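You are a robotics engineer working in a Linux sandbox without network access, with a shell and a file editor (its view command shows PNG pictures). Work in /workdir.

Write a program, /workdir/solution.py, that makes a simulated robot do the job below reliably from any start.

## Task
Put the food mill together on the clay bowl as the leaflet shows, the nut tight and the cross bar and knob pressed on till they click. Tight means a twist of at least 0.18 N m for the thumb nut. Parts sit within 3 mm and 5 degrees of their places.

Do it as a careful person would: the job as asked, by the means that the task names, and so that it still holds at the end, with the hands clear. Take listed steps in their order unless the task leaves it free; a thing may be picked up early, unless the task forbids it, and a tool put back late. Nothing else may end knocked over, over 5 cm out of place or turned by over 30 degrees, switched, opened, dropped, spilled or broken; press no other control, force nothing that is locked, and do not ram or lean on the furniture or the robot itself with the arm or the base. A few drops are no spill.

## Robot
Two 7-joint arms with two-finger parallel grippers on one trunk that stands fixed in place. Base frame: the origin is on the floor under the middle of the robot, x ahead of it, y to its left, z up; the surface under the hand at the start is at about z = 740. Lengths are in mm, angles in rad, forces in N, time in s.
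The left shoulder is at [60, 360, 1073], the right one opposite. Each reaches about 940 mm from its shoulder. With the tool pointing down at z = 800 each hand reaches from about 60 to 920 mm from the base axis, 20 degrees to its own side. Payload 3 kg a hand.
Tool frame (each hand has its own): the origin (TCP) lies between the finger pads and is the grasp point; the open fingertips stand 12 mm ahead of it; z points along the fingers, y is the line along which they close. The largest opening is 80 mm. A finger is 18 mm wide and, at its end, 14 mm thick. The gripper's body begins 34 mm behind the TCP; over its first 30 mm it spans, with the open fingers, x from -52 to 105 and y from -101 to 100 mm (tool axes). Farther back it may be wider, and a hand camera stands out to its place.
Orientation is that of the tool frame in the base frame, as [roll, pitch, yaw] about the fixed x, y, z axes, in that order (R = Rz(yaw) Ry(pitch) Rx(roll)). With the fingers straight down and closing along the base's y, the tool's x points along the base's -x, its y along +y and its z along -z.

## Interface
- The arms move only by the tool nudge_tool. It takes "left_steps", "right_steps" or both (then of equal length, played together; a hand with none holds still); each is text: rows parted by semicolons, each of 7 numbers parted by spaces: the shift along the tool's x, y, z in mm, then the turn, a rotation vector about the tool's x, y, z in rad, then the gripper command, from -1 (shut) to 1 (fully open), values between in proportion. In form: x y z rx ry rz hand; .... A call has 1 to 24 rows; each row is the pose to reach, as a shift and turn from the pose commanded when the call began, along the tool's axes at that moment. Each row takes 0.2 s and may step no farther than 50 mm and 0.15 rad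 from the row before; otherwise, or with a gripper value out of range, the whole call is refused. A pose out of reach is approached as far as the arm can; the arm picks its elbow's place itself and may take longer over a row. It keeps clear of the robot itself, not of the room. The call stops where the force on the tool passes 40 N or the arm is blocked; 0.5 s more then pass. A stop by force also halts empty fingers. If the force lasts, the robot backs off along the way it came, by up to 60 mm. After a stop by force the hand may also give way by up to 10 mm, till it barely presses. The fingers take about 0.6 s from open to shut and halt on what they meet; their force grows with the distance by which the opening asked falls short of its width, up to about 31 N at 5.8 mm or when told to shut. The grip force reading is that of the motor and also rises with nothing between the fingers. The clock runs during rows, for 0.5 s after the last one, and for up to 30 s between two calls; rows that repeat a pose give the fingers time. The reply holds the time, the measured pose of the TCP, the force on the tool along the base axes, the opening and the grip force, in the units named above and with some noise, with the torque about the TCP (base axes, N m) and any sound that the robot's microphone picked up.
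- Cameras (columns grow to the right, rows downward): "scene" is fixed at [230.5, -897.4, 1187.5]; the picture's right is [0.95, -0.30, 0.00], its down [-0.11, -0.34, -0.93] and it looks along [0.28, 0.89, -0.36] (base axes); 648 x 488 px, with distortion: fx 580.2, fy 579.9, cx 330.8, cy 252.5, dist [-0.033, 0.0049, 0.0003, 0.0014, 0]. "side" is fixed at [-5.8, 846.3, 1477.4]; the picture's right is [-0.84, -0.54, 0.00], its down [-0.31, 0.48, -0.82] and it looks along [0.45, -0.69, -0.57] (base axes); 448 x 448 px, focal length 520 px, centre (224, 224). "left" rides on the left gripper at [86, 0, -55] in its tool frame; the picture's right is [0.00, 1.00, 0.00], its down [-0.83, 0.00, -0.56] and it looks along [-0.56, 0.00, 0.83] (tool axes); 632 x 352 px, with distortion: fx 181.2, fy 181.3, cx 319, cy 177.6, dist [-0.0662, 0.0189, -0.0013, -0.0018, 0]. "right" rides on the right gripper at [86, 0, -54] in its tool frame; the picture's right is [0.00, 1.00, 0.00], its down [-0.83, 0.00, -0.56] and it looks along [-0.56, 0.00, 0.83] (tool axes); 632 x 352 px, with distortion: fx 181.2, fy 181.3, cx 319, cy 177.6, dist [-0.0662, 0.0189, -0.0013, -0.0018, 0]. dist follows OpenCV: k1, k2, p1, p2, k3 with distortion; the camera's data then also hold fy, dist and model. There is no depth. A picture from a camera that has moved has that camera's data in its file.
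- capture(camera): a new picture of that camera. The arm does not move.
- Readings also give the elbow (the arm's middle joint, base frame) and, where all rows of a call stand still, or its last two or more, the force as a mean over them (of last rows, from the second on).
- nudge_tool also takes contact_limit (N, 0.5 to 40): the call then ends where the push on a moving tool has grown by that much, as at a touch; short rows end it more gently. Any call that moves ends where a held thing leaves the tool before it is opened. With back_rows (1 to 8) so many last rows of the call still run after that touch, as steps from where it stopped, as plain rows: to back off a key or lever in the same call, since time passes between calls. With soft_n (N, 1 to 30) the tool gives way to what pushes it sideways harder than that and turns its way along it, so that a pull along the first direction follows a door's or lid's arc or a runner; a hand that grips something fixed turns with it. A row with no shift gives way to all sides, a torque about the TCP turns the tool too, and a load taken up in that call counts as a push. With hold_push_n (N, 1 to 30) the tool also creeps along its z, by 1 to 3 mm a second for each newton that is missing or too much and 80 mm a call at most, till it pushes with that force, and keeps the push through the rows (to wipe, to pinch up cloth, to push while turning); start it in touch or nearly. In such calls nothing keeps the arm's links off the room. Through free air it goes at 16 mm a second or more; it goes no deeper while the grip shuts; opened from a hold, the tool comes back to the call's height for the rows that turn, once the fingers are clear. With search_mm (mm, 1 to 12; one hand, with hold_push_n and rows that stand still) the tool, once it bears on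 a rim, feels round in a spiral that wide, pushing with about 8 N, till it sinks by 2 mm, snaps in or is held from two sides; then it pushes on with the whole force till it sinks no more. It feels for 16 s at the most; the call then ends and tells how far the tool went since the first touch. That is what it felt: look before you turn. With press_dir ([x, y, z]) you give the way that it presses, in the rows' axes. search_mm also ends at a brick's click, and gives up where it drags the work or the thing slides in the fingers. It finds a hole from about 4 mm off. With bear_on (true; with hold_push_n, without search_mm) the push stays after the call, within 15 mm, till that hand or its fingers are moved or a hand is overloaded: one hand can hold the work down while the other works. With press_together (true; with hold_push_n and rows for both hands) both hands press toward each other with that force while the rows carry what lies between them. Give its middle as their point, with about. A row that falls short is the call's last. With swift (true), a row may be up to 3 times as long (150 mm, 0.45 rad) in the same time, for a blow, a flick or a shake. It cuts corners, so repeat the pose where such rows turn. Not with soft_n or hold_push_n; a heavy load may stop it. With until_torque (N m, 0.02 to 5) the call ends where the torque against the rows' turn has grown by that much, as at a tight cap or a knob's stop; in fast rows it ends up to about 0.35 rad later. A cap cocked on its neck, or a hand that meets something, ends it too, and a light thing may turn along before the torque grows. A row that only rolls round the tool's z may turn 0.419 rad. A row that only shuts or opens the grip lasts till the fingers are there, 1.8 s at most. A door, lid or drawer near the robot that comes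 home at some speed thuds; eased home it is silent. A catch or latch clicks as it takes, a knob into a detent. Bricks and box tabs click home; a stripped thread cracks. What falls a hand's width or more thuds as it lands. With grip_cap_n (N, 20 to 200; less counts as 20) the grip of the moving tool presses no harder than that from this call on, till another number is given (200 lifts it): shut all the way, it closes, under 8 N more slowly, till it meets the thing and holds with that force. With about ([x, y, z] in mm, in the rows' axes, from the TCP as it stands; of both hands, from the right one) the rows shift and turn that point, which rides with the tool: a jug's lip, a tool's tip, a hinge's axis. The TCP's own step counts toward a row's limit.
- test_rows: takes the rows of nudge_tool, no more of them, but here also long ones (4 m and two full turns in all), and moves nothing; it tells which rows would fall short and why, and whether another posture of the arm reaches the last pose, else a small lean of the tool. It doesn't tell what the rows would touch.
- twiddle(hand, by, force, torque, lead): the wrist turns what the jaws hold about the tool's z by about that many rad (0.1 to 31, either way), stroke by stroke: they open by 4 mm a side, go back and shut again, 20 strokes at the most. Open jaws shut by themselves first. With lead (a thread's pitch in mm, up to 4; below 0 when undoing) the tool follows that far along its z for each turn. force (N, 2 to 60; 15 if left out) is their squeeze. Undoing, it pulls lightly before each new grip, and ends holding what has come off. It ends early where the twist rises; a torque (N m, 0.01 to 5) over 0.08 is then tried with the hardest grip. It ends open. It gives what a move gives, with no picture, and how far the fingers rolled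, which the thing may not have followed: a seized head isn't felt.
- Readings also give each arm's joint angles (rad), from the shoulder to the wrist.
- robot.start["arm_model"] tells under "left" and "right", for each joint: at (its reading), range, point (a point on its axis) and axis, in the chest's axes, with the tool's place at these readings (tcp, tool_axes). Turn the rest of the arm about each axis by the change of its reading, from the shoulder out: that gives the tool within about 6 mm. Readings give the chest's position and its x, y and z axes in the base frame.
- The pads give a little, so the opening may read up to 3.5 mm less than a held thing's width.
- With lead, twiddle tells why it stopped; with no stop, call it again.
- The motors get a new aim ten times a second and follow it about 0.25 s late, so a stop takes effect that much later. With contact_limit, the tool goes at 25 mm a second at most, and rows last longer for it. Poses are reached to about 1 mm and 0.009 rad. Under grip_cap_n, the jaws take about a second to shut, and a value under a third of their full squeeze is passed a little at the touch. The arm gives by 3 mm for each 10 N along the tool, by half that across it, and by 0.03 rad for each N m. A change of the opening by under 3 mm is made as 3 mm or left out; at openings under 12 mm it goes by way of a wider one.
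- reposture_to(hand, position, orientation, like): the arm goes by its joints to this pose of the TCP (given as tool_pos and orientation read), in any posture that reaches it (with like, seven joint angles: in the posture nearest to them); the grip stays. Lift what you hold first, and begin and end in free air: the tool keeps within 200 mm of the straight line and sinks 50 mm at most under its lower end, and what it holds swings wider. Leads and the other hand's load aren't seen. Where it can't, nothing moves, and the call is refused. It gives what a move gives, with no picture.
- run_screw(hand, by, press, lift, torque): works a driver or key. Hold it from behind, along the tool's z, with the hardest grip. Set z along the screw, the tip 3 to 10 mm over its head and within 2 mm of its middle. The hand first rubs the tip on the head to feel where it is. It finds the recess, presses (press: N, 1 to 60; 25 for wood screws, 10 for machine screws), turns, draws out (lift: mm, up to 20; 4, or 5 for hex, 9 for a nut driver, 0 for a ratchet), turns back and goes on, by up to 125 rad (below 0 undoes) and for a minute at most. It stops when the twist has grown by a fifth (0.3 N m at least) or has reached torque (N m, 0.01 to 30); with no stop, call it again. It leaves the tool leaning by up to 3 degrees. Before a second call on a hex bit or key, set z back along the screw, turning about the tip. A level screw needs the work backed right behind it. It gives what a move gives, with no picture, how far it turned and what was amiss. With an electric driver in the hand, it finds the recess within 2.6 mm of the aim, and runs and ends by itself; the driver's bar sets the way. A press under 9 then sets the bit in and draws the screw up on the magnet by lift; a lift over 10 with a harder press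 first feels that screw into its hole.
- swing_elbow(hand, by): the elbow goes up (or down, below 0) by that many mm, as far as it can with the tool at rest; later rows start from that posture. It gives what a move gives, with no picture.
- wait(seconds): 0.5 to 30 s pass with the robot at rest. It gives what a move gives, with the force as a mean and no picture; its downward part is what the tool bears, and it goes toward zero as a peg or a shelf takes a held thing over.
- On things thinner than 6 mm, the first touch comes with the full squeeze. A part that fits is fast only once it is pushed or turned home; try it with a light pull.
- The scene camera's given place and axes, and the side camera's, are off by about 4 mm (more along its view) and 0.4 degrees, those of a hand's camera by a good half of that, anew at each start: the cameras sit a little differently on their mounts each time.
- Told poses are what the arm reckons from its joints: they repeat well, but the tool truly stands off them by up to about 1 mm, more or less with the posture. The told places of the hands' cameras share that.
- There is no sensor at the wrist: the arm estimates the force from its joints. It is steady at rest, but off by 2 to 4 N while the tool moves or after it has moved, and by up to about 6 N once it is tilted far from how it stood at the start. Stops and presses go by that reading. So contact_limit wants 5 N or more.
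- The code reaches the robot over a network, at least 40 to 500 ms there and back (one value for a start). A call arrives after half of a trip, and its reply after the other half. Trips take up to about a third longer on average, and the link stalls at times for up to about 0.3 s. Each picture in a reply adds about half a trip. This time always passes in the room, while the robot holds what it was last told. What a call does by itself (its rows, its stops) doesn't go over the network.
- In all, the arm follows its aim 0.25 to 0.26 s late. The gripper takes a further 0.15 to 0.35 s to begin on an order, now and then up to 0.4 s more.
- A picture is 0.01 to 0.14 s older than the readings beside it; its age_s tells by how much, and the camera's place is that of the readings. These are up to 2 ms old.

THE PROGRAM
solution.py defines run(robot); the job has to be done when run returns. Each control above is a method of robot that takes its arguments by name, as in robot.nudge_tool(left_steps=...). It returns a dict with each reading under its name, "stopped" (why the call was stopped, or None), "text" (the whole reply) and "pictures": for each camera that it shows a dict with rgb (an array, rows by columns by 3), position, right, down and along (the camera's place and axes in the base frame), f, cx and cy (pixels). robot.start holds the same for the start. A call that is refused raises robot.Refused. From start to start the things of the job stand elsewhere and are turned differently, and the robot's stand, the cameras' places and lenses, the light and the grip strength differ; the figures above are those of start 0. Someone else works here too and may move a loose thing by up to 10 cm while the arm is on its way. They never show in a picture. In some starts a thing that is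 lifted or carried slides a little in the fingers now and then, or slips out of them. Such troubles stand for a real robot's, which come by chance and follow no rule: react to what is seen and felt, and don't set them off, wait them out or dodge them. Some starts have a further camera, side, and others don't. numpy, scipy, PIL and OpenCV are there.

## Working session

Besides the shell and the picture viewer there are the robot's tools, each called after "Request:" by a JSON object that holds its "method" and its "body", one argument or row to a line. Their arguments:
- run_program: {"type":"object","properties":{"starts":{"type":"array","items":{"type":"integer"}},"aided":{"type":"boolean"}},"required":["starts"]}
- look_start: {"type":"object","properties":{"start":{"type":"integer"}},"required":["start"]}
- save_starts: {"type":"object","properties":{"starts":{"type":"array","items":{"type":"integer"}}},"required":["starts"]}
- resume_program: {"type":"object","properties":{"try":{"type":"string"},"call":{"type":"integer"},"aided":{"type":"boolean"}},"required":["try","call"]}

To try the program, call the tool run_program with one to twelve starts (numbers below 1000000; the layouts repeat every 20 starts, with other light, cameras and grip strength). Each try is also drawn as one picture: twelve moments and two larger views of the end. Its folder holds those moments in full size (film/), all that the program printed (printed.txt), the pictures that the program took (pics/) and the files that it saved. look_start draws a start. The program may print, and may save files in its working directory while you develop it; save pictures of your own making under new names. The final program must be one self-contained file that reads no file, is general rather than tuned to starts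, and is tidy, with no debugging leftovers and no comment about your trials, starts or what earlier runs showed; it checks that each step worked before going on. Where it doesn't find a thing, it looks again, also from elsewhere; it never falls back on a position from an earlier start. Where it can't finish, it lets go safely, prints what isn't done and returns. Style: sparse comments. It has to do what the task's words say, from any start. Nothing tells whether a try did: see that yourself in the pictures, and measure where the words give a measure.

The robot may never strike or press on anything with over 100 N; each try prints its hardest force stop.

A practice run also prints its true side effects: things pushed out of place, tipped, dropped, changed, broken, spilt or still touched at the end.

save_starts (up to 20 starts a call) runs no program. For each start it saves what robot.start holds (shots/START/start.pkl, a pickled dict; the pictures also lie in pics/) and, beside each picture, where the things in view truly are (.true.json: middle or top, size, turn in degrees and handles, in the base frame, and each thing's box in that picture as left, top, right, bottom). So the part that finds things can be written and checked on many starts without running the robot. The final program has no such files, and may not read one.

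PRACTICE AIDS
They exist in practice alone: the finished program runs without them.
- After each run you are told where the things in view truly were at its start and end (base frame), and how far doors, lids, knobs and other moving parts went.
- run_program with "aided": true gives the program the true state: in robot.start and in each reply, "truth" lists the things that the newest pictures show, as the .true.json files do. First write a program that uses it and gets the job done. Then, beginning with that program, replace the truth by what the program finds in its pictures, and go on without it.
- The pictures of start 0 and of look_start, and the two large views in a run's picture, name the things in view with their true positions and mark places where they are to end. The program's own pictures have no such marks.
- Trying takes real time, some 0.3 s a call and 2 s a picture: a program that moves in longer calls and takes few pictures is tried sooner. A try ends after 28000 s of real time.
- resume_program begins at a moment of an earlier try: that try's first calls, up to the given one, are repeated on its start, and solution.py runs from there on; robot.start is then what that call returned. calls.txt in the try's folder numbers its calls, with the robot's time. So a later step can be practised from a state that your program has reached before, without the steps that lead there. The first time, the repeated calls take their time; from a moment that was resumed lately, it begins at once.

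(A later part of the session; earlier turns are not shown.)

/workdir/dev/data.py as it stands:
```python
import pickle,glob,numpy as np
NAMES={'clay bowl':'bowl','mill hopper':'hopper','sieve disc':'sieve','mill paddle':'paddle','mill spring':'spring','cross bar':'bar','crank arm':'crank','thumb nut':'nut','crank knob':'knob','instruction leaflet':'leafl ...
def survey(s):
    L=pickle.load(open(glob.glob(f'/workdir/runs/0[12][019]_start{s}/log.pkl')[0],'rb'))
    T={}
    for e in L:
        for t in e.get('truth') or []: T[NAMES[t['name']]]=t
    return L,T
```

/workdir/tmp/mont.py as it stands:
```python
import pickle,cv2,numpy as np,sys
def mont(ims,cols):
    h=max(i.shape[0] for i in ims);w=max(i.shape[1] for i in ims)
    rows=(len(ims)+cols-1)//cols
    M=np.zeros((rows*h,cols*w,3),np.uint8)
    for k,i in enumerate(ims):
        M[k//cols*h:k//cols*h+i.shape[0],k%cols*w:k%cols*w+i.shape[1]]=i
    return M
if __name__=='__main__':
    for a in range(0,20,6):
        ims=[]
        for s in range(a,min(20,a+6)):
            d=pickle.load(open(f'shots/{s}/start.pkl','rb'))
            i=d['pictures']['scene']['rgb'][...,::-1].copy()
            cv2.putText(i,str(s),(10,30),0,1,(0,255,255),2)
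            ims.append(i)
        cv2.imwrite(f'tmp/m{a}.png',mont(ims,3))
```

View /workdir/runs/038_start54/film.png

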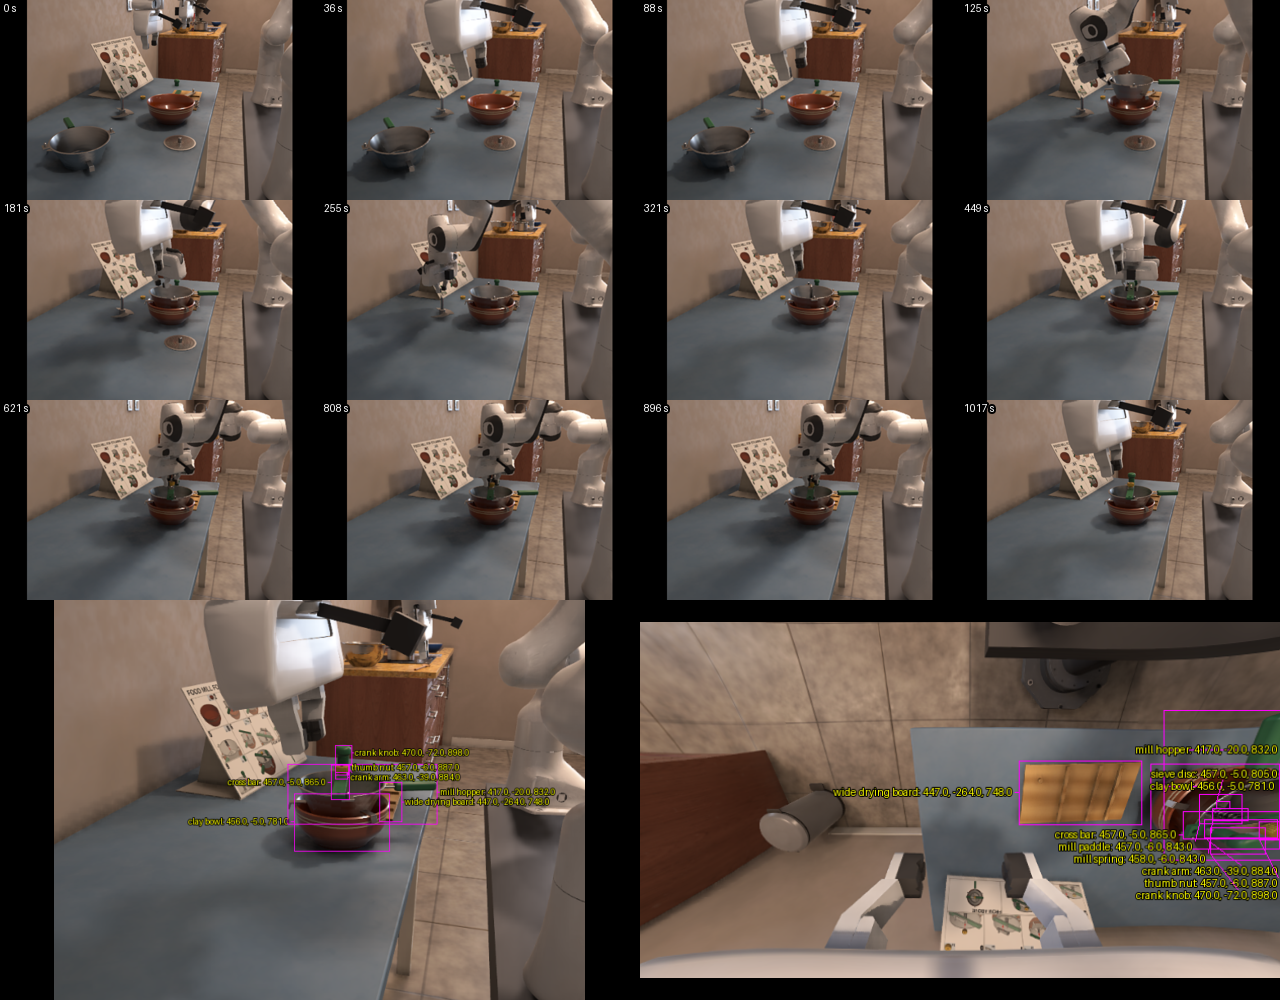

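```bash
cd /workdir && grep -v '^      \.' runs/038_start54/log.txt | cut -c1-200 | sed -n '12,25p'; cat src/g_scene.py; cat dev/lib.py
```

```text
  47.5 #21 yaws [[10.80 285] [11.00 270] [11.30 75] [11.30 60]] 
  47.5 #22 options hopper 31 [[2.80 left] [2.80 left]] 
  96.1 #29 search hopper 0.97 (638.5 361.6 740.8 y45.4 t-0.2,0.1)  TRUE(638.4 361.5 740 y46 t0)
 100.8 #32 grasp hopper (582.6 416.7 797.6 y45.4 t-16.2,16.0)  TRUE(638.4 361.5 740 y46 t0)
 120.9 #42 hold hopper (0.6 -49.4 83.2 y0.0 t0.1,22.6) [0.24 (0.7 -49.2 83.7 y-1.2 t0.6,22.3)] [0.55 (3.6 -47.3 88.7 y-0.5 t3.3,23.5)] 
 120.9 #42 search bowl 0.97 (455.9 -4.6 740.3 y-0.0 t-0.1,-0.2)  TRUE(456.0 -5.0 740 y-178 t0)
 120.9 #42 seat hopper (455.8 -4.7 791.3 y-75.0 t0.0,0.0) (532.6 16.1 852.9 y-75.5 t22.0,9.0)  TRUE(327.4 -40.9 831 y-72 t3)
 132.5 #47 down hopper [0.00 0.00 0.00] 2.41  TRUE(327.4 -40.9 831 y-72 t3)
 139.8 #53 inspect hopper 0.60 0.84 (455.8 -4.7 791.3 y-75.0 t0.0,0.0) (455.0 -4.3 791.9 y-76.4 t-0.0,0.1)  TRUE(454.9 -4.5 791 y-70 t0)
 139.8 #53 options sieve 96 [[4.30 right] [4.50 left]] 
 160.1 #62 search sieve 1.09 (378.5 180.0 740.4 y-0.0 t-0.0,0.1)  TRUE(379.0 180.0 740 y112 t0)
 164.5 #65 grasp sieve (378.5 180.0 757.9 y-29.9 t-0.0,0.1)  TRUE(379.0 180.0 740 y112 t0)
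 172.2 #69 TROUBLE the sieve slipped out of the fingers 
 172.2 #69 SLIP sieve (378.1 179.7 831.4 y0.4 t0.0,0.4)  TRUE(379.0 180.0 740 y112 t0)


# ---------------------------------------------------------------- the scene

THINGS = (BOWL, HOPPER, BOARD, LEAFLET, BAR, SIEVE, PADDLE, KNOB, NUT, CRANK, SPRING)
SURE = 0.52


def twins(kind, pose):
    """Poses that look the same as this one, as far as its grips don't cover them."""
    if kind.posture(pose) == INVERTED:
        return [pose @ upright((0, 0, 0), yaw) for yaw in round_yaws()]
    reverse = pose @ Pose(2 * kind.middle * UP, turn([math.pi, 0, 0]))
    return [pose, reverse] if kind is SPRING and kind.posture(pose) == LYING else [pose]


def alike(kind, pose, reference):
    """Of the poses that look the same as this one, the nearest to the reference."""
    pose = max(twins(kind, pose), key=lambda twin: twin.R[:, 2] @ reference.R[:, 2])
    twist = (pose.inv @ reference).yaw
    return pose @ upright((0, 0, 0), twist - (kind.turns < ROUND) * wrap(twist, 2 * math.pi / kind.turns))


def measure_hold(kind, held, views):
    """The thing's pose in the tool's frame, and its support. Where it has slid, it has done so downward."""
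    down = views[-1].tool.R.T @ -UP
    plumb = Pose(R=turn([0, -math.atan2(down[0], down[2]), 0]))
    views, held = [view.from_tool(plumb) for view in views], plumb @ held
    spin, roll = 0.05 if kind is PADDLE else 0.02, 0.01 if kind in (BAR, CRANK) else 0.05
    snug = fit(kind.shape, held, views, (0.5, 0.4, 0.5, 0.01, 0.02, spin), reaches=(4, 3, 2, 2, 1.5))
    size = np.linalg.norm(held(kind.bulk), axis=1).max()
    slack = (2 if kind is HOPPER else 0.15, 0.5, 4, roll, 0.1, spin)
    starts = [Pose((0, 0, z), turn([a * min(2 * roll, 10 / size), b * min(0.2, 12 / size), 0])) @ held
              for z in (0, 4, 8, 12) for a in (0, -1, 1) for b in (0, -1, 1)]
    rough = sorted((fit(kind.shape, start, views[-1:], slack, reaches=(8, 6, 4, 3, 2)) for start in starts), key=first)
    slid = max((fit(kind.shape, pose, views, slack, reaches=(3, 2, 1.5)) for _, pose in rough[-6:]), key=first)
    note("hold", kind, held, snug, slid)  # dev
    support, pose = slid if slid[0] > snug[0] + 0.04 else snug
    return support, plumb.inv @ pose


class Scene:
    """Where the things were last seen, which of them belong to the mill by now, and which are fast on it."""

    def __init__(self):
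        self.poses, self.mill, self.fast, self.table, self.hopper_yaw = {}, [], set(), None, 0.0

    def cloud(self, near=None, without=(), poses=None):
        poses = {**self.poses, **(poses or {})}
        points = np.vstack([np.zeros((0, 3))] + [pose(k.bulk) for k, pose in poses.items() if k not in without])
        return points if near is None else points[np.linalg.norm(points[:, :2] - near[:2], axis=1) < 420]

    def loose_top(self, carried):
        """The top of the tallest thing that someone may have moved meanwhile."""
        return self.cloud(without=(LEAFLET, carried, *self.mill))[:, 2].max(initial=TABLE + 20)

    def others(self, kind):
        return [(other.shape, self.poses[other]) for other in self.mill if other is not kind]

    def over_bowl(self, pose):
        return BOWL in self.poses and norm((pose.p - self.poses[BOWL].p)[:2]) < 100 and pose.p[2] > TABLE + 45

    def seats(self, part):
        """The poses in which the part is in its place."""
        kind = part.kind
        if part.base not in (BOWL, *self.mill):
            return []
        place = (self.poses[part.base] @ part.seat).p
        yaw = self.hopper_yaw if kind is HOPPER else self.poses[HOPPER].yaw
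        if kind is BAR:
            place[:2] = (place[:2] + self.poses[PADDLE].p[:2]) / 2
        if kind is CRANK:
            yaw += wrap(self.poses[PADDLE].yaw - yaw, math.pi / 2)
        return [upright(place, yaw + 2 * math.pi * k / kind.turns) for k in range(kind.turns)]

    def seat_like(self, part, pose):
        return min(self.seats(part), key=lambda seat: seat.apart(pose)[1])

    def search(self, kind, chart, known):
        allowed = chart.cover(self.table, 4)
        for other in known:
            similar = other.colour == kind.colour or (kind is SPRING and other is not BOARD)
            if other is not kind and other not in self.mill[1:] and (similar or other in (BOWL, HOPPER, LEAFLET)):
                allowed &= ~chart.cover(self.poses[other](other.bulk * (0.8 if other is BOWL else 1)), 4)
        rating, pose = find(kind, chart, allowed, self.poses.get(BOARD), self.poses.get(kind))
        note("search", kind, rating, pose)  # dev
        if rating < SURE:
            return None
        hover = kind.hover(pose)
        return pose.raised(np.clip(hover, -1, 1.5) - hover) if hover < 4 else pose

    def survey(self, views):
        if self.mill:
            with contextlib.suppress(Trouble):
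                self.spot_mill(nearest_views(views, self.poses[HOPPER].p))
        chart = Chart(views, (150, -700), (1150, 800))
        if self.table is None:
            self.table = chart.places(np.argwhere(chart.table_top()))
        known = list(self.mill)
        for kind in THINGS:
            pose = None if kind in self.mill else self.search(kind, chart, known)
            if pose is not None:
                self.poses[kind] = pose
                known.append(kind)
        self.poses = {kind: self.poses[kind] for kind in known}

    def spot(self, kind, views):
        """Looks for a loose thing round its last place. The newest view has to show it, too."""
        middle = self.poses[kind](kind.middle)[:2]
        pose = self.search(kind, Chart(views, middle - 160, middle + 160), self.poses)
        if pose is None:
            return False
        if kind is SPRING:
            pose = fit(kind.shape, pose, views, (3, 3, 0.1, 0.003, 0.003, 0.1))[1]
        self.poses[kind] = pose
        return judge(kind, pose, views[-1:], np.zeros(6), reaches=(2,))[0] > 0.7 * SURE

    def spot_mill(self, views, ears_hidden=False):
        """Measures the hopper on the bowl, and takes the parts in it along. Its yaw shows best by its ears."""
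        last, slack, others = self.poses[HOPPER], (5, 5, 1, 0.004, 0.004, 0.1), self.others(HOPPER)
        fits = [fit(HOPPER.shape, last, views, (*slack[:5], 0.001) if ears_hidden else slack, others)]
        if fits[0][0] < 0.42:
            fits += [fit(HOPPER.shape, last.moved(4 * level(a)), views, slack, others) for a in round_yaws()[::4]]
        if max(fits, key=first)[0] < 0.33:
            chart = Chart(views, last.p[:2] - 160, last.p[:2] + 160)
            guesses = chart.search(HOPPER, upright(last.p * UP), np.ones(chart.size, bool))
            fits += [fit(HOPPER.shape, guess, views, slack, others) for _, guess in guesses]
        support, pose = max(fits, key=first)
        note("mill", HOPPER, support, pose)  # dev
        if support < 0.25:
            raise Trouble("the mill is not where it was")
        shift = upright(pose.p, pose.yaw) @ last.inv
        for kind in self.mill:
            if kind is not BOWL or norm(pose.p - last.p) > 15:
                self.poses[kind] = shift @ self.poses[kind]

    def refine(self, kind, views):
        """Measures a part of the mill that has some play."""
        slack = (0.7, 0.7, 0.3, 0.003, 0.003, 0.05)
        support, pose = fit(kind.shape, self.poses[kind], views, slack, self.others(kind), (4, 3, 2, 2, 1.5))
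        note("refine", kind, support, pose)  # dev
        if support > 0.25:
            self.poses[kind] = pose

    def paddle_off_centre(self, views):
        """The way from the paddle's shaft to the hopper's middle."""
        self.refine(PADDLE, views)
        return (self.poses[HOPPER].p - self.poses[PADDLE].p) * (1, 1, 0)

    def mill_off_centre(self, views):
        """The way from the hopper's middle to the bowl's. The silhouette tells the rim's outer edge from its inner."""
        hopper = self.poses[HOPPER]
        slack, others = (5, 5, 0.3, 0.003, 0.003, 0.01), [(HOPPER.shape, hopper)]
        pose = upright(hopper.p - PARTS[HOPPER].seat.p)
        pose = fit(BOWL_SILHOUETTE, pose, [view.silhouettes() for view in views], slack, others, (10, 8, 6, 4, 3, 2))[1]
        support, pose = fit(BOWL_RIM, pose, views, slack, others, (2, 1.5, 1.5))
        note("bowl", BOWL, support, pose, pose.p - hopper.p)  # dev
        if support < 0.2:
            raise Trouble("the bowl does not show under the hopper")
        self.poses[BOWL] = pose
        return (pose.p - hopper.p) * (1, 1, 0)

    def inspect(self, part, views):
        """Tells whether the part shows in its place: True, False where it sits askew, None where it doesn't show.

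        The sieve, steel in steel, shows by hiding the bowl's clay.
        """
        kind = part.kind
        if kind is not HOPPER:
            self.spot_mill(views)
        seat = self.seat_like(part, self.poses[kind]).raised(-6 * (kind is NUT and kind in self.fast))
        fits = [fit(kind.shape, seat.raised(lift), views, (2, 2, 2, 0.03, 0.03, 0.1), self.others(kind))
                for lift in ((0,) if kind is SPRING else (0, -6, 7, 14))]
        support, pose = max(fits, key=lambda found: found[0] - 0.004 * abs(found[1].p[2] - seat.p[2]))
        colour, sign = ("clay", -1) if kind is SIEVE else (kind.colour, 1)
        rating = support + sign * np.mean([view.contrast(colour, pose(kind.patch)) for view in views])
        note("inspect", kind, support, rating, seat, pose)  # dev
        if rating < (0.57 if kind is SPRING else 0.33):
            return None
        if kind is SPRING:
            pose = seat
        off = pose.p - seat.p
        sunk = -8 if kind is NUT else -4
        sits = norm(off[:2]) < (11 if kind is HOPPER else 4.5) and sunk < off[2] < 4 and pose.tilt < 0.07
        self.poses[kind] = upright((*pose.p[:2], seat.p[2]), pose.yaw) if sits else pose
        return sits
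import sys,pickle,glob,time
sys.path[:0]=['/workdir/dev','/workdir/tmp']
from data import *
from mont import mont
for f in sorted(glob.glob('/workdir/src/*.py')): exec(compile(open(f).read(),f,'exec'))
np.set_printoptions(precision=2,suppress=True,linewidth=200)
def tint_of(pics):
    t=np.vstack([chroma(p['rgb'])[:222:3,::3].reshape(-1,2) for p in pics]); return np.median(t[t[:,0]<np.percentile(t[:,0],15)+.05],0)
def views_of(L,mounts=None):
    out=[]
    for cam in ('left','right'):
        E=[e for e in L if e['cam']==cam and 'p' in e]
        if not E: continue
        tint=tint_of([e['pic'] for e in E])
        bias=np.median([(camera_pose(e['pic'])@MOUNT.inv).p-e['p'] for e in E],0)
        for e in E:
            v=View(e['pic'],(camera_pose(e['pic'])@MOUNT.inv).moved(-bias),mounts[cam] if mounts else MOUNT,e['gap'],tint); v.cam=cam; v.tag=e['tag']; out.append(v)
    return out
def overlay(v,items,c,half,n=380,gain=1.25):
    u,w=v.project(np.array(c,float)); h=half*181/max(v.pose.inv(c)[2],20); s=n/2/h
    im=cv2.warpAffine(np.ascontiguousarray(v.rgb[...,::-1]),np.array([[-1/s,0,u+h],[0,-1/s,w+h]]),(n,n),flags=cv2.INTER_CUBIC|cv2.WARP_INVERSE_MAP)
    im=np.clip(im*gain,0,255).astype(np.uint8)
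    for sh,pose in items:
        P,T,ok=sh.edges(pose.inv(v.pose.p)); P=pose(P[ok])
        if len(P): P=P[v.sees(P)]
        for a,b in v.project(P): cv2.circle(im,(int(round((u+h-a)*s)),int(round((w+h-b)*s))),1,(0,0,255),-1)
    return im
def label(im,t): cv2.putText(im,t,(4,16),0,.5,(0,255,255),1); return im

def cviews(L):
    V=views_of(L); M={c:calibrate([v for v in V if v.cam==c and v.gap>79]) for c in {v.cam for v in V}}
    return views_of(L,M)
def gsolve(f,D,items,reaches,free=(0,1,5),log=True):
    """items: list of [pose, views]"""
    n=len(D); m=len(free)
    for reach in reaches:
        N=n+m*len(items); H=np.eye(N)*.02; G=np.zeros(N); sh=f(**D); alts=[f(**{**D,k:D[k]+1e-4}) for k in D]; rr=[]
        for i,(pose,V) in enumerate(items):
            idx=np.r_[0:n,n+m*i:n+m*i+m]
            for v in V:
                eye=pose.inv(v.pose.p); P,T,ok=sh.edges(eye); ok&=v.sees(pose(P))
                if ok.sum()<5: continue
                W=pose(P[ok]); uv=v.project(W); t=unit(v.project(pose(P[ok]+.1*T[ok]))-uv); nn=np.c_[t[:,1],-t[:,0]]
                off,w=v.find_edges(uv,nn,reach); w=w/(1+(off/(reach/4))**2); J=[]
                for a in alts:
                    P2=a.edges(eye)[0]; J.append(((v.project(pose(P2[ok]))-uv)*nn).sum(1)/1e-4 if len(P2)==len(P) else 0*off)
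                for k in free:
                    e=np.zeros(6); e[k]=1e-5; J.append(((v.project(pose.moved(e[:3],e[3:])(P[ok]))-uv)*nn).sum(1)/1e-5)
                J=np.array(J).T; H[np.ix_(idx,idx)]+=J.T@(J*w[:,None]); G[idx]+=J.T@(w*off); rr+=list(off[w>.1])
        x=np.linalg.solve(H,G)
        for i,k in enumerate(D): D[k]+=x[i]
        for i,it in enumerate(items): e=np.zeros(6); e[list(free)]=x[n+m*i:n+m*i+m]; it[0]=it[0].moved(e[:3],e[3:])
    if log: print({k:round(float(v),2) for k,v in D.items()},'res %.2f'%np.median(np.abs(rr)))
def tpose(t,z=740): return upright((*t['centre'][:2],z),np.radians(t['yaw']))
def run_views(run):
    L=pickle.load(open(f'/workdir/runs/{run}/log.pkl','rb')); cal=L[-1]['arms']; out=[]
    for e in L:
        if e['tag']!='pic': continue
        m,b,t=cal[e['cam']]
        class Lazy(dict):
            def __missing__(s,k,e=e,m=m,b=b,t=t):
                s['v']=View(e['pic'],(camera_pose(e['pic'])@MOUNT.inv).moved(-b),Pose(m,MOUNT.R),e['gap'],t); return s['v']
        d=Lazy(e); d['T']={NAMES[t['name']]:t for t in e.get('truth') or []}; out.append(d)
    return out
def pic_views(run):
    """views by call number, rebuilt from pics/ and log.txt"""
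    import json,re,functools
    from PIL import Image
    d=f'/workdir/runs/{run}'
    calls=[int(l.split()[0]) for l in open(d+'/calls.txt') if l.strip().endswith('capture')]
    files=[f for f in sorted(glob.glob(d+'/pics/*.png')) if not f.split('/')[-1].startswith('000')]
    rows=[(int(m[1]),m[2],vec(*map(float,m[3].split())),float(m[4])) for m in re.finditer(r'\. +[\d.]+ #(\d+) (\w) n\d+ \(([-\d. ]+) y.*? gap ([\d.]+)',open(d+'/log.txt').read())]
    E={}
    for n,f in zip(calls,files):
        cam=f.split('_')[-1][:-4]; r=[r for r in rows if r[0]<n and r[1]==cam[0]][-1]
        E[n]=dict(cam=cam,f=f,p=r[2],gap=r[3],pic=json.load(open(f[:-3]+'json')))
    def full(e): return {**e['pic'],'rgb':np.array(Image.open(e['f']).convert('RGB'))}
    cal={}
    for cam in ('left','right'):
        S=[e for e in E.values() if e['cam']==cam][:5]
        bias=np.median([(camera_pose(e['pic'])@MOUNT.inv).p-e['p'] for e in S],0); tint=tint_of([full(e) for e in S])
        mk=lambda e,m,bias=bias,tint=tint: View(full(e),(camera_pose(e['pic'])@MOUNT.inv).moved(-bias),m,e['gap'],tint)
        cal[cam]=(mk,calibrate([mk(e,MOUNT) for e in S]))
    return functools.cache(lambda n: cal[E[n]['cam']][0](E[n],cal[E[n]['cam']][1])),list(E)
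def note(*a): pass
def P(p): 
    z=p.R[:,2]; return '(%.1f %.1f %.1f y%.1f t%.1f)'%(*p.p,np.degrees(p.yaw),np.degrees(p.tilt))
def save(ims,n=3,f='tmp/a.png'):
    ims=list(ims); ims+=[0*ims[0]]*(-len(ims)%n); cv2.imwrite(f,np.vstack([np.hstack(ims[i:i+n]) for i in range(0,len(ims),n)]))
```

```bash
cd /workdir && cat src/d_vision.py
```

```text
# ---------------------------------------------------------------- pictures

MOUNT = Pose([85.65, 0, -54.55], Rotation.from_euler("xyz", [-34.22, 0, 90], degrees=True).as_matrix())
TINTS = {"table": (0, 0), "steel": (0.31, -0.02), "green": (0.09, 0.36), "brass": (1.05, 0.22),
         "wood": (0.85, 0.07), "clay": (1.3, -0.12)}
COLOURS = [*TINTS, "coil"]


def chroma(rgb):
    red, green, blue = np.moveaxis(np.log(cv2.GaussianBlur(rgb.astype(np.float32), (0, 0), 0.7) + 6), 2, 0)
    return np.dstack([red - blue, green - (red + blue) / 2])


def camera_pose(picture):
    axes = np.array([picture["right"], picture["down"], picture["along"]]).T
    return Pose(picture["position"], Rotation.from_matrix(axes).as_matrix())


def sample(image, uv, how=cv2.INTER_LINEAR):
    return cv2.remap(image, np.asarray(uv, np.float32), None, how)


def slopes(image):
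    return cv2.Scharr(image, -1, 1, 0) / 32, cv2.Scharr(image, -1, 0, 1) / 32


class View:
    """One picture of a hand camera."""

    def __init__(self, picture, tool, mount, gap, table_tint):
        self.rgb, self.tool, self.mount, self.gap = picture["rgb"].astype(np.float32), tool, mount, gap
        self.pose = tool @ mount
        self.focal = vec(picture["f"], picture.get("fy", picture["f"]))
        self.centre = vec(picture["cx"], picture["cy"])
        self.dist = picture.get("dist", np.zeros(5))
        smooth = cv2.GaussianBlur(self.rgb, (0, 0), 0.7)
        self.slopes = slopes(smooth)
        tint = chroma(self.rgb) - table_tint
        misfit = np.dstack([((tint - t) ** 2 * (1, 6)).sum(2) for t in TINTS.values()]).astype(np.float32)
        likeness = np.exp((misfit.min(2, keepdims=True) - misfit) / 0.04)
        shares = likeness / likeness.sum(2, keepdims=True)
        sparkle = np.sqrt(np.abs(cv2.cornerMinEigenVal(np.log(smooth.mean(2) + 20), 3, 3)))
        self.colours = np.dstack([shares, np.clip(sparkle / 0.04 - 0.4, 0, 1) * (0.3 + 0.7 * shares[..., 1])])
        self.clear = self.past_the_hand()

    def past_the_hand(self):
        clear = np.ones(self.rgb.shape[:2], np.uint8)
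        clear[:3] = clear[:, :3] = clear[:, -3:] = 0
        clear[round(self.pixels(self.mount.inv([20, 0, -33]))[1]):] = 0
        for side in (-1, 1):
            for joint in (((0, 15, 12), (0, 17, -7)), ((7, 17, -7), (13, 27, -22)), ((11, 27, -22), (11, 27, -40))):
                corners = [(x, side * (self.gap / 2 + y), z) for x in (-10, 10) for *ys, z in joint for y in ys]
                cv2.fillConvexPoly(clear, cv2.convexHull(np.int32(self.pixels(self.mount.inv(corners)).round())), 0)
        return cv2.erode(clear, np.ones((3, 3))).astype(np.float32)

    def from_tool(self, tool):
        """The same picture in a frame in which the tool has this pose."""
        view = copy.copy(self)
        view.pose = tool @ self.mount
        return view

    def without(self, points):
        """The same picture, blind round the points."""
        view, points = copy.copy(self), self.pose.inv(points)
        view.clear = self.clear.copy()
        for uv, depth in zip(np.int32(self.pixels(points).round()).tolist(), points[:, 2]):
            cv2.circle(view.clear, uv, round(2 + 4 * self.focal[0] / max(depth, 15)), 0, -1)
        return view

    def silhouettes(self):
        """The same picture with no edges but those between the table and other things."""
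        view, table = copy.copy(self), cv2.GaussianBlur(np.dstack([100 * self.colours[..., 0]] * 3), (0, 0), 0.7)
        view.slopes = slopes(table)
        return view

    def pixels(self, points):
        depth = np.maximum(points[..., 2], 1)
        x, y = np.clip(points[..., 0] / depth, -3, 3), np.clip(points[..., 1] / depth, -3, 3)
        k1, k2, p1, p2 = self.dist[:4]
        r2 = x * x + y * y
        swell = 1 + k1 * r2 + k2 * r2 * r2
        bent = x * swell + 2 * p1 * x * y + p2 * (r2 + 2 * x * x), y * swell + p1 * (r2 + 2 * y * y) + 2 * p2 * x * y
        return self.centre + self.focal * np.stack(bent, -1)

    def project(self, points):
        return self.pixels(self.pose.inv(points))

    def sees(self, points):
        return sample(self.clear, self.project(points)[None])[0] > 0.9

    def contrast(self, colour, points):
        """The share of the colour within the points' outline, less its share just outside."""
        uv = self.project(points)
        hull = cv2.convexHull(np.int32((16 * uv.clip(-500, 1500)).round()))
        zones = np.zeros(self.clear.shape, np.uint8)
        for zone, width in ((2, round(8 + 1200 / max(norm(points[0] - self.pose.p), 60))), (0, 3)):
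            cv2.polylines(zones, [hull], True, zone, width, shift=4)
        zones = cv2.fillConvexPoly(zones, hull, 1, shift=4) * self.clear
        share = self.colours[..., COLOURS.index(colour)]
        inside, outside = share[zones == 1], share[zones == 2]
        return inside.mean() - outside.mean() if min(len(inside), len(outside)) > 20 else 0.0

    def find_edges(self, uv, normals, reach):
        """For each pixel, the way along its normal to the best edge nearby, and that edge's strength."""
        steps = np.arange(-reach - 0.5, reach + 0.51, 0.5)
        gx, gy = (sample(g, uv[:, None] + steps[:, None] * normals[:, None], cv2.INTER_CUBIC) for g in self.slopes)
        nx, ny = normals.T[:, :, None, None]
        across = np.linalg.norm(gx * nx + gy * ny, axis=2)
        clean = np.maximum(across - 1.5 * np.linalg.norm(gx * ny - gy * nx, axis=2), 0)
        peak = (across[:, 1:-1] >= across[:, :-2]) & (across[:, 1:-1] > across[:, 2:])
        merit = peak * np.sqrt(clean[:, 1:-1]) * np.exp(-(steps[1:-1] / reach) ** 2)
        row, best = np.arange(len(uv)), merit.argmax(1) + 1
        before, at, after = (across[row, best + k] for k in (-1, 0, 1))
        offset = steps[best] + np.clip(0.25 * (before - after) / np.minimum(before - 2 * at + after, -1e-6), -1, 1)
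        return offset, np.clip((clean[row, best] - 1.5) / 5, 0, 1) * (merit.max(1) > 0)


def calibrate(views):
    """The camera's true place on the hand, from where the dark pads of the open fingers show."""
    edges = (((8.2, 49.9, -4.2), (8.2, 49.8, 9.1), (0, 1, 0)), ((7, 48.9, -5.15), (-8.3, 48.9, -5.15), (0, 1, 0)),
             ((-9.3, 43, -5.15), (-9.3, 48, -5.15), (-1, 0, 0)), ((8.2, 42, 10.15), (8.2, 48.5, 10.15), (0, 0, 1)))
    outside, inside = (np.vstack([(np.linspace(a, b, 8) + k * vec(*out)) * (1, side, 1)
                                  for a, b, out in edges for side in (-1, 1)]) for k in (0.5, -0.5))
    grey = cv2.GaussianBlur(np.mean([view.rgb.mean(2) for view in views], 0), (0, 0), 0.6)
    shift = np.zeros(3)
    for step in (1, 0.2, 0.05):
        shifts = shift + step * np.mgrid[-8:9, -8:9, -8:9].reshape(3, -1).T
        light, dark = (sample(grey, views[0].pixels(MOUNT.inv(points - shifts[:, None])), cv2.INTER_CUBIC)
                       for points in (outside, inside))
        shift = shifts[np.sqrt(np.maximum(light - dark, 0)).sum(1).argmax()]
    return MOUNT.moved(shift)


def matches(shape, pose, view, others, reach):
    """Pairs the shape's edges with the picture's: offsets, strengths and their change with the pose."""
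    points, tangents, shown = shape.edges(pose.inv(view.pose.p))
    points, tangents = pose(points[shown]), tangents[shown] @ pose.R.T
    shown = view.sees(points) if len(points) else np.zeros(0, bool)
    for other, where in others:
        shown &= ~other.hides(where.inv(points), where.inv(view.pose.p))
    if shown.sum() < 4:
        return np.zeros(0), np.zeros(0), np.zeros((0, 6))
    points, tangents = points[shown], tangents[shown]
    uv = view.project(points)
    slope = np.stack([view.project(points + 0.01 * axis) - uv for axis in np.eye(3)], -1) / 0.01
    along = unit(np.einsum("nij,nj->ni", slope, tangents))
    normals = np.c_[along[:, 1], -along[:, 0]]
    change = np.einsum("ni,nij->nj", normals, slope)
    return *view.find_edges(uv, normals, reach), np.c_[change, np.cross(points - pose.p, change)]


def fit(shape, guess, views, slack, others=(), reaches=(6, 6, 4, 3, 2, 2, 1.5)):
    """Moves the shape onto the pictures' edges, held to the guess by the slack in x, y, z and the three turns.

    Returns its support, the share of the shape's edges that the pictures bear out, and the pose.
    """
    pose, hold = guess, np.diag(1 / np.maximum(slack, 1e-4) ** 2)
    for reach in reaches:
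        offset, strength, change = map(np.concatenate, zip(*(matches(shape, pose, v, others, reach) for v in views)))
        if len(offset) < 12:
            return 0.0, guess
        away = np.r_[pose.p - guess.p, rotvec(pose.R @ guess.R.T)]
        step = np.zeros(6)
        for _ in range(3):
            weight = 0.7 * strength / (1 + ((offset - change @ step) / (reach / 4)) ** 2)
            step = np.linalg.solve(change.T @ (change * weight[:, None]) + hold,
                                   change.T @ (offset * weight) - hold @ away)
        pose = pose.moved(step[:3], step[3:])
    return float(np.mean(np.sqrt(strength) * np.exp(-((offset - change @ step) / 0.8) ** 2))), pose


class Chart:
    """What several views show of a patch of the table, in level layers."""

    CELL, RIM = 2.0, 130

    def __init__(self, views, low, high):
        self.views, self.low, self.layers = views, vec(*low), {}
        self.size = tuple(8 * np.ceil((vec(*high) - self.low) / self.CELL / 8).astype(int))

    def places(self, cells):
        return self.low + self.CELL * np.asarray(cells, float)

    def layer(self, z):
        """The share of each colour, then the strength of edges as cosine and sine of twice their direction."""
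        z = 4 * round(z / 4)
        if z not in self.layers:
            coarse = self.places(np.moveaxis(np.mgrid[:self.size[0]:8, :self.size[1]:8], 0, 2) + 3.5)
            points = np.dstack([coarse, np.full(coarse.shape[:2], z)])
            total, weights = 0, 1e-3
            for view in self.views:
                ray = view.pose.p - points
                nearness = (ray[..., 2] / np.linalg.norm(ray, axis=2)) ** 4
                grid = cv2.resize(np.dstack([view.project(points), nearness]).astype(np.float32), self.size[::-1])
                uv = np.ascontiguousarray(grid[..., :2])
                weight = (grid[..., 2] * sample(view.clear, uv))[..., None]
                gx, gy = (cv2.Sobel(sample(view.rgb, uv), -1, *d, scale=1 / 8) for d in ((0, 1), (1, 0)))
                xx, yy, xy = (cv2.transform(g, np.ones((1, 3))) for g in (gx * gx, gy * gy, gx * gy))
                edges = np.dstack([yy - xx, -2 * xy]) / (xx + yy + 40)[..., None]
                total = total + weight * np.dstack([sample(view.colours, uv), edges])
                weights = weights + weight
            self.layers[z] = np.moveaxis(cv2.GaussianBlur(total / weights, (0, 0), 0.6), 2, 0).astype(np.float16)
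        return self.layers[z]

    def cover(self, points, margin):
        """The cells that lie within the margin of the points' outline."""
        cells = np.int32(((points[:, :2] - self.low) / self.CELL).round())[:, ::-1]
        hull = cv2.convexHull(np.ascontiguousarray(cells))
        mask = cv2.fillConvexPoly(np.zeros(self.size, np.uint8), hull, 1)
        return cv2.polylines(mask, [hull], True, 1, max(1, round(2 * margin / self.CELL))) > 0

    def search(self, kind, rest, allowed, height=0, count=3):
        """The likeliest poses of a thing that lies as in the rest pose, turned and shifted on the level."""
        rows, columns = np.nonzero(allowed)
        if not len(rows):
            return []
        corner, size = np.array([rows.min(), columns.min()]), (np.ptp(rows) + 1, np.ptp(columns) + 1)
        padded = functools.cache(lambda z, channel: np.pad(self.layer(z)[channel].astype(np.float32), self.RIM))
        colour = COLOURS.index(kind.colour)
        points, tangents, spots, halo = kind.template(rest)
        best, best_yaw = np.full(size, -1, np.float32), np.zeros(size, np.float32)
        for yaw in kind.yaws(rest):
            spin = upright((0, 0, 0), yaw)
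            twice = 2 * (np.arctan2(tangents[:, 1], tangents[:, 0]) + yaw)
            terms = ((points, -2, kind.crisp * np.cos(twice)), (points, -1, kind.crisp * np.sin(twice)),
                     (spots, colour, np.full(len(spots), 0.6)), (halo, colour, np.full(len(halo), -0.6)))
            score = np.zeros(size, np.float32)
            for where, channel, weights in terms:
                cells = (self.RIM + corner + spin(where)[:, :2] / self.CELL).round().astype(int)
                for (i, j), z, weight in zip(cells, where[:, 2] + height, weights / len(where)):
                    cv2.scaleAdd(padded(4 * round(z / 4), channel)[i:i + size[0], j:j + size[1]], weight, score, score)
            best_yaw[score > best] = yaw
            best = np.maximum(best, score)
        best[~allowed[corner[0]:, corner[1]:][:size[0], :size[1]]] = -1
        peaks = np.argwhere((best == ndimage.maximum_filter(best, 9)) & (best > 0.1))
        peaks = sorted(map(tuple, peaks), key=lambda cell: -best[cell])[:count]
        return [(float(best[c]), upright((*self.places(corner + c), height), best_yaw[c]) @ rest) for c in peaks]

    def table_top(self):
        labels, count = ndimage.label(self.layer(TABLE)[0] > 0.7)
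        largest = labels == 1 + np.argmax(np.bincount(labels.ravel(), minlength=2)[1:])
        return self.cover(self.places(np.argwhere(largest)), 1) if count else largest


def judge(kind, guess, views, slack, others=(), reaches=(6, 6, 4, 3, 2, 2, 1.5)):
    """Fits the thing, and rates the result by its edges and by its colour against that of its surroundings."""
    support, pose = fit(kind.shape, guess, views, slack, others, reaches)
    contrast = np.mean([view.contrast(kind.colour, pose(kind.patch)) for view in views])
    return kind.crisp * support + (1.5 - kind.crisp) * contrast, pose


def nearest_views(views, point, count=5):
    return sorted((v for v in views if v.sees(point[None])[0]), key=lambda v: norm(v.pose.p - point))[:count] or views


def find(kind, chart, allowed, board=None, last=None):
    """The best rated pose of the thing in the allowed cells. A leaning or fallen pose has to fit clearly better."""
    on_board = beside_board = allowed
    if board is not None and len(kind.heights) > 1:
        on_board = allowed & chart.cover(board(BOARD.patch), 4)
        beside_board = allowed & ~chart.cover(board(BOARD.patch * 0.95), 1)

    def likely(rest):
        guesses = [guess for height in kind.heights
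                   for _, guess in chart.search(kind, rest, on_board if height else beside_board, height, 2)]
        if kind in (BOARD, CRANK) or (kind is NUT and kind.posture(rest) == LYING):
            guesses += [Pose(guess(kind.middle)) @ upright((0, 0, 0), math.pi) @ Pose(-guess(kind.middle)) @ guess
                        for guess in guesses]
        return guesses

    def rated(guess, slack, handicap):
        rating, pose = judge(kind, guess, nearest_views(chart.views, guess(kind.middle)), slack)
        return rating - handicap - 0.03 * np.clip(abs(kind.hover(pose)) - 1, 0, 3), rating, pose

    guesses = [guess for rest in kind.rests for guess in likely(rest)] + [last] * (last is not None)
    found = [rated(guess, kind.slack, 0.06 * (guess.tilt > 0.04)) for guess in guesses]
    if kind not in (BOWL, BOARD, LEAFLET, SPRING):
        found += [rated(guess, (5, 5, 5, 0.15, 0.15, 0.1), 0.06 + 0.06 * (guess.tilt > 0.6)) for guess in guesses]
    return max(found, key=first, default=(0, 0.0, None))[1:]
```

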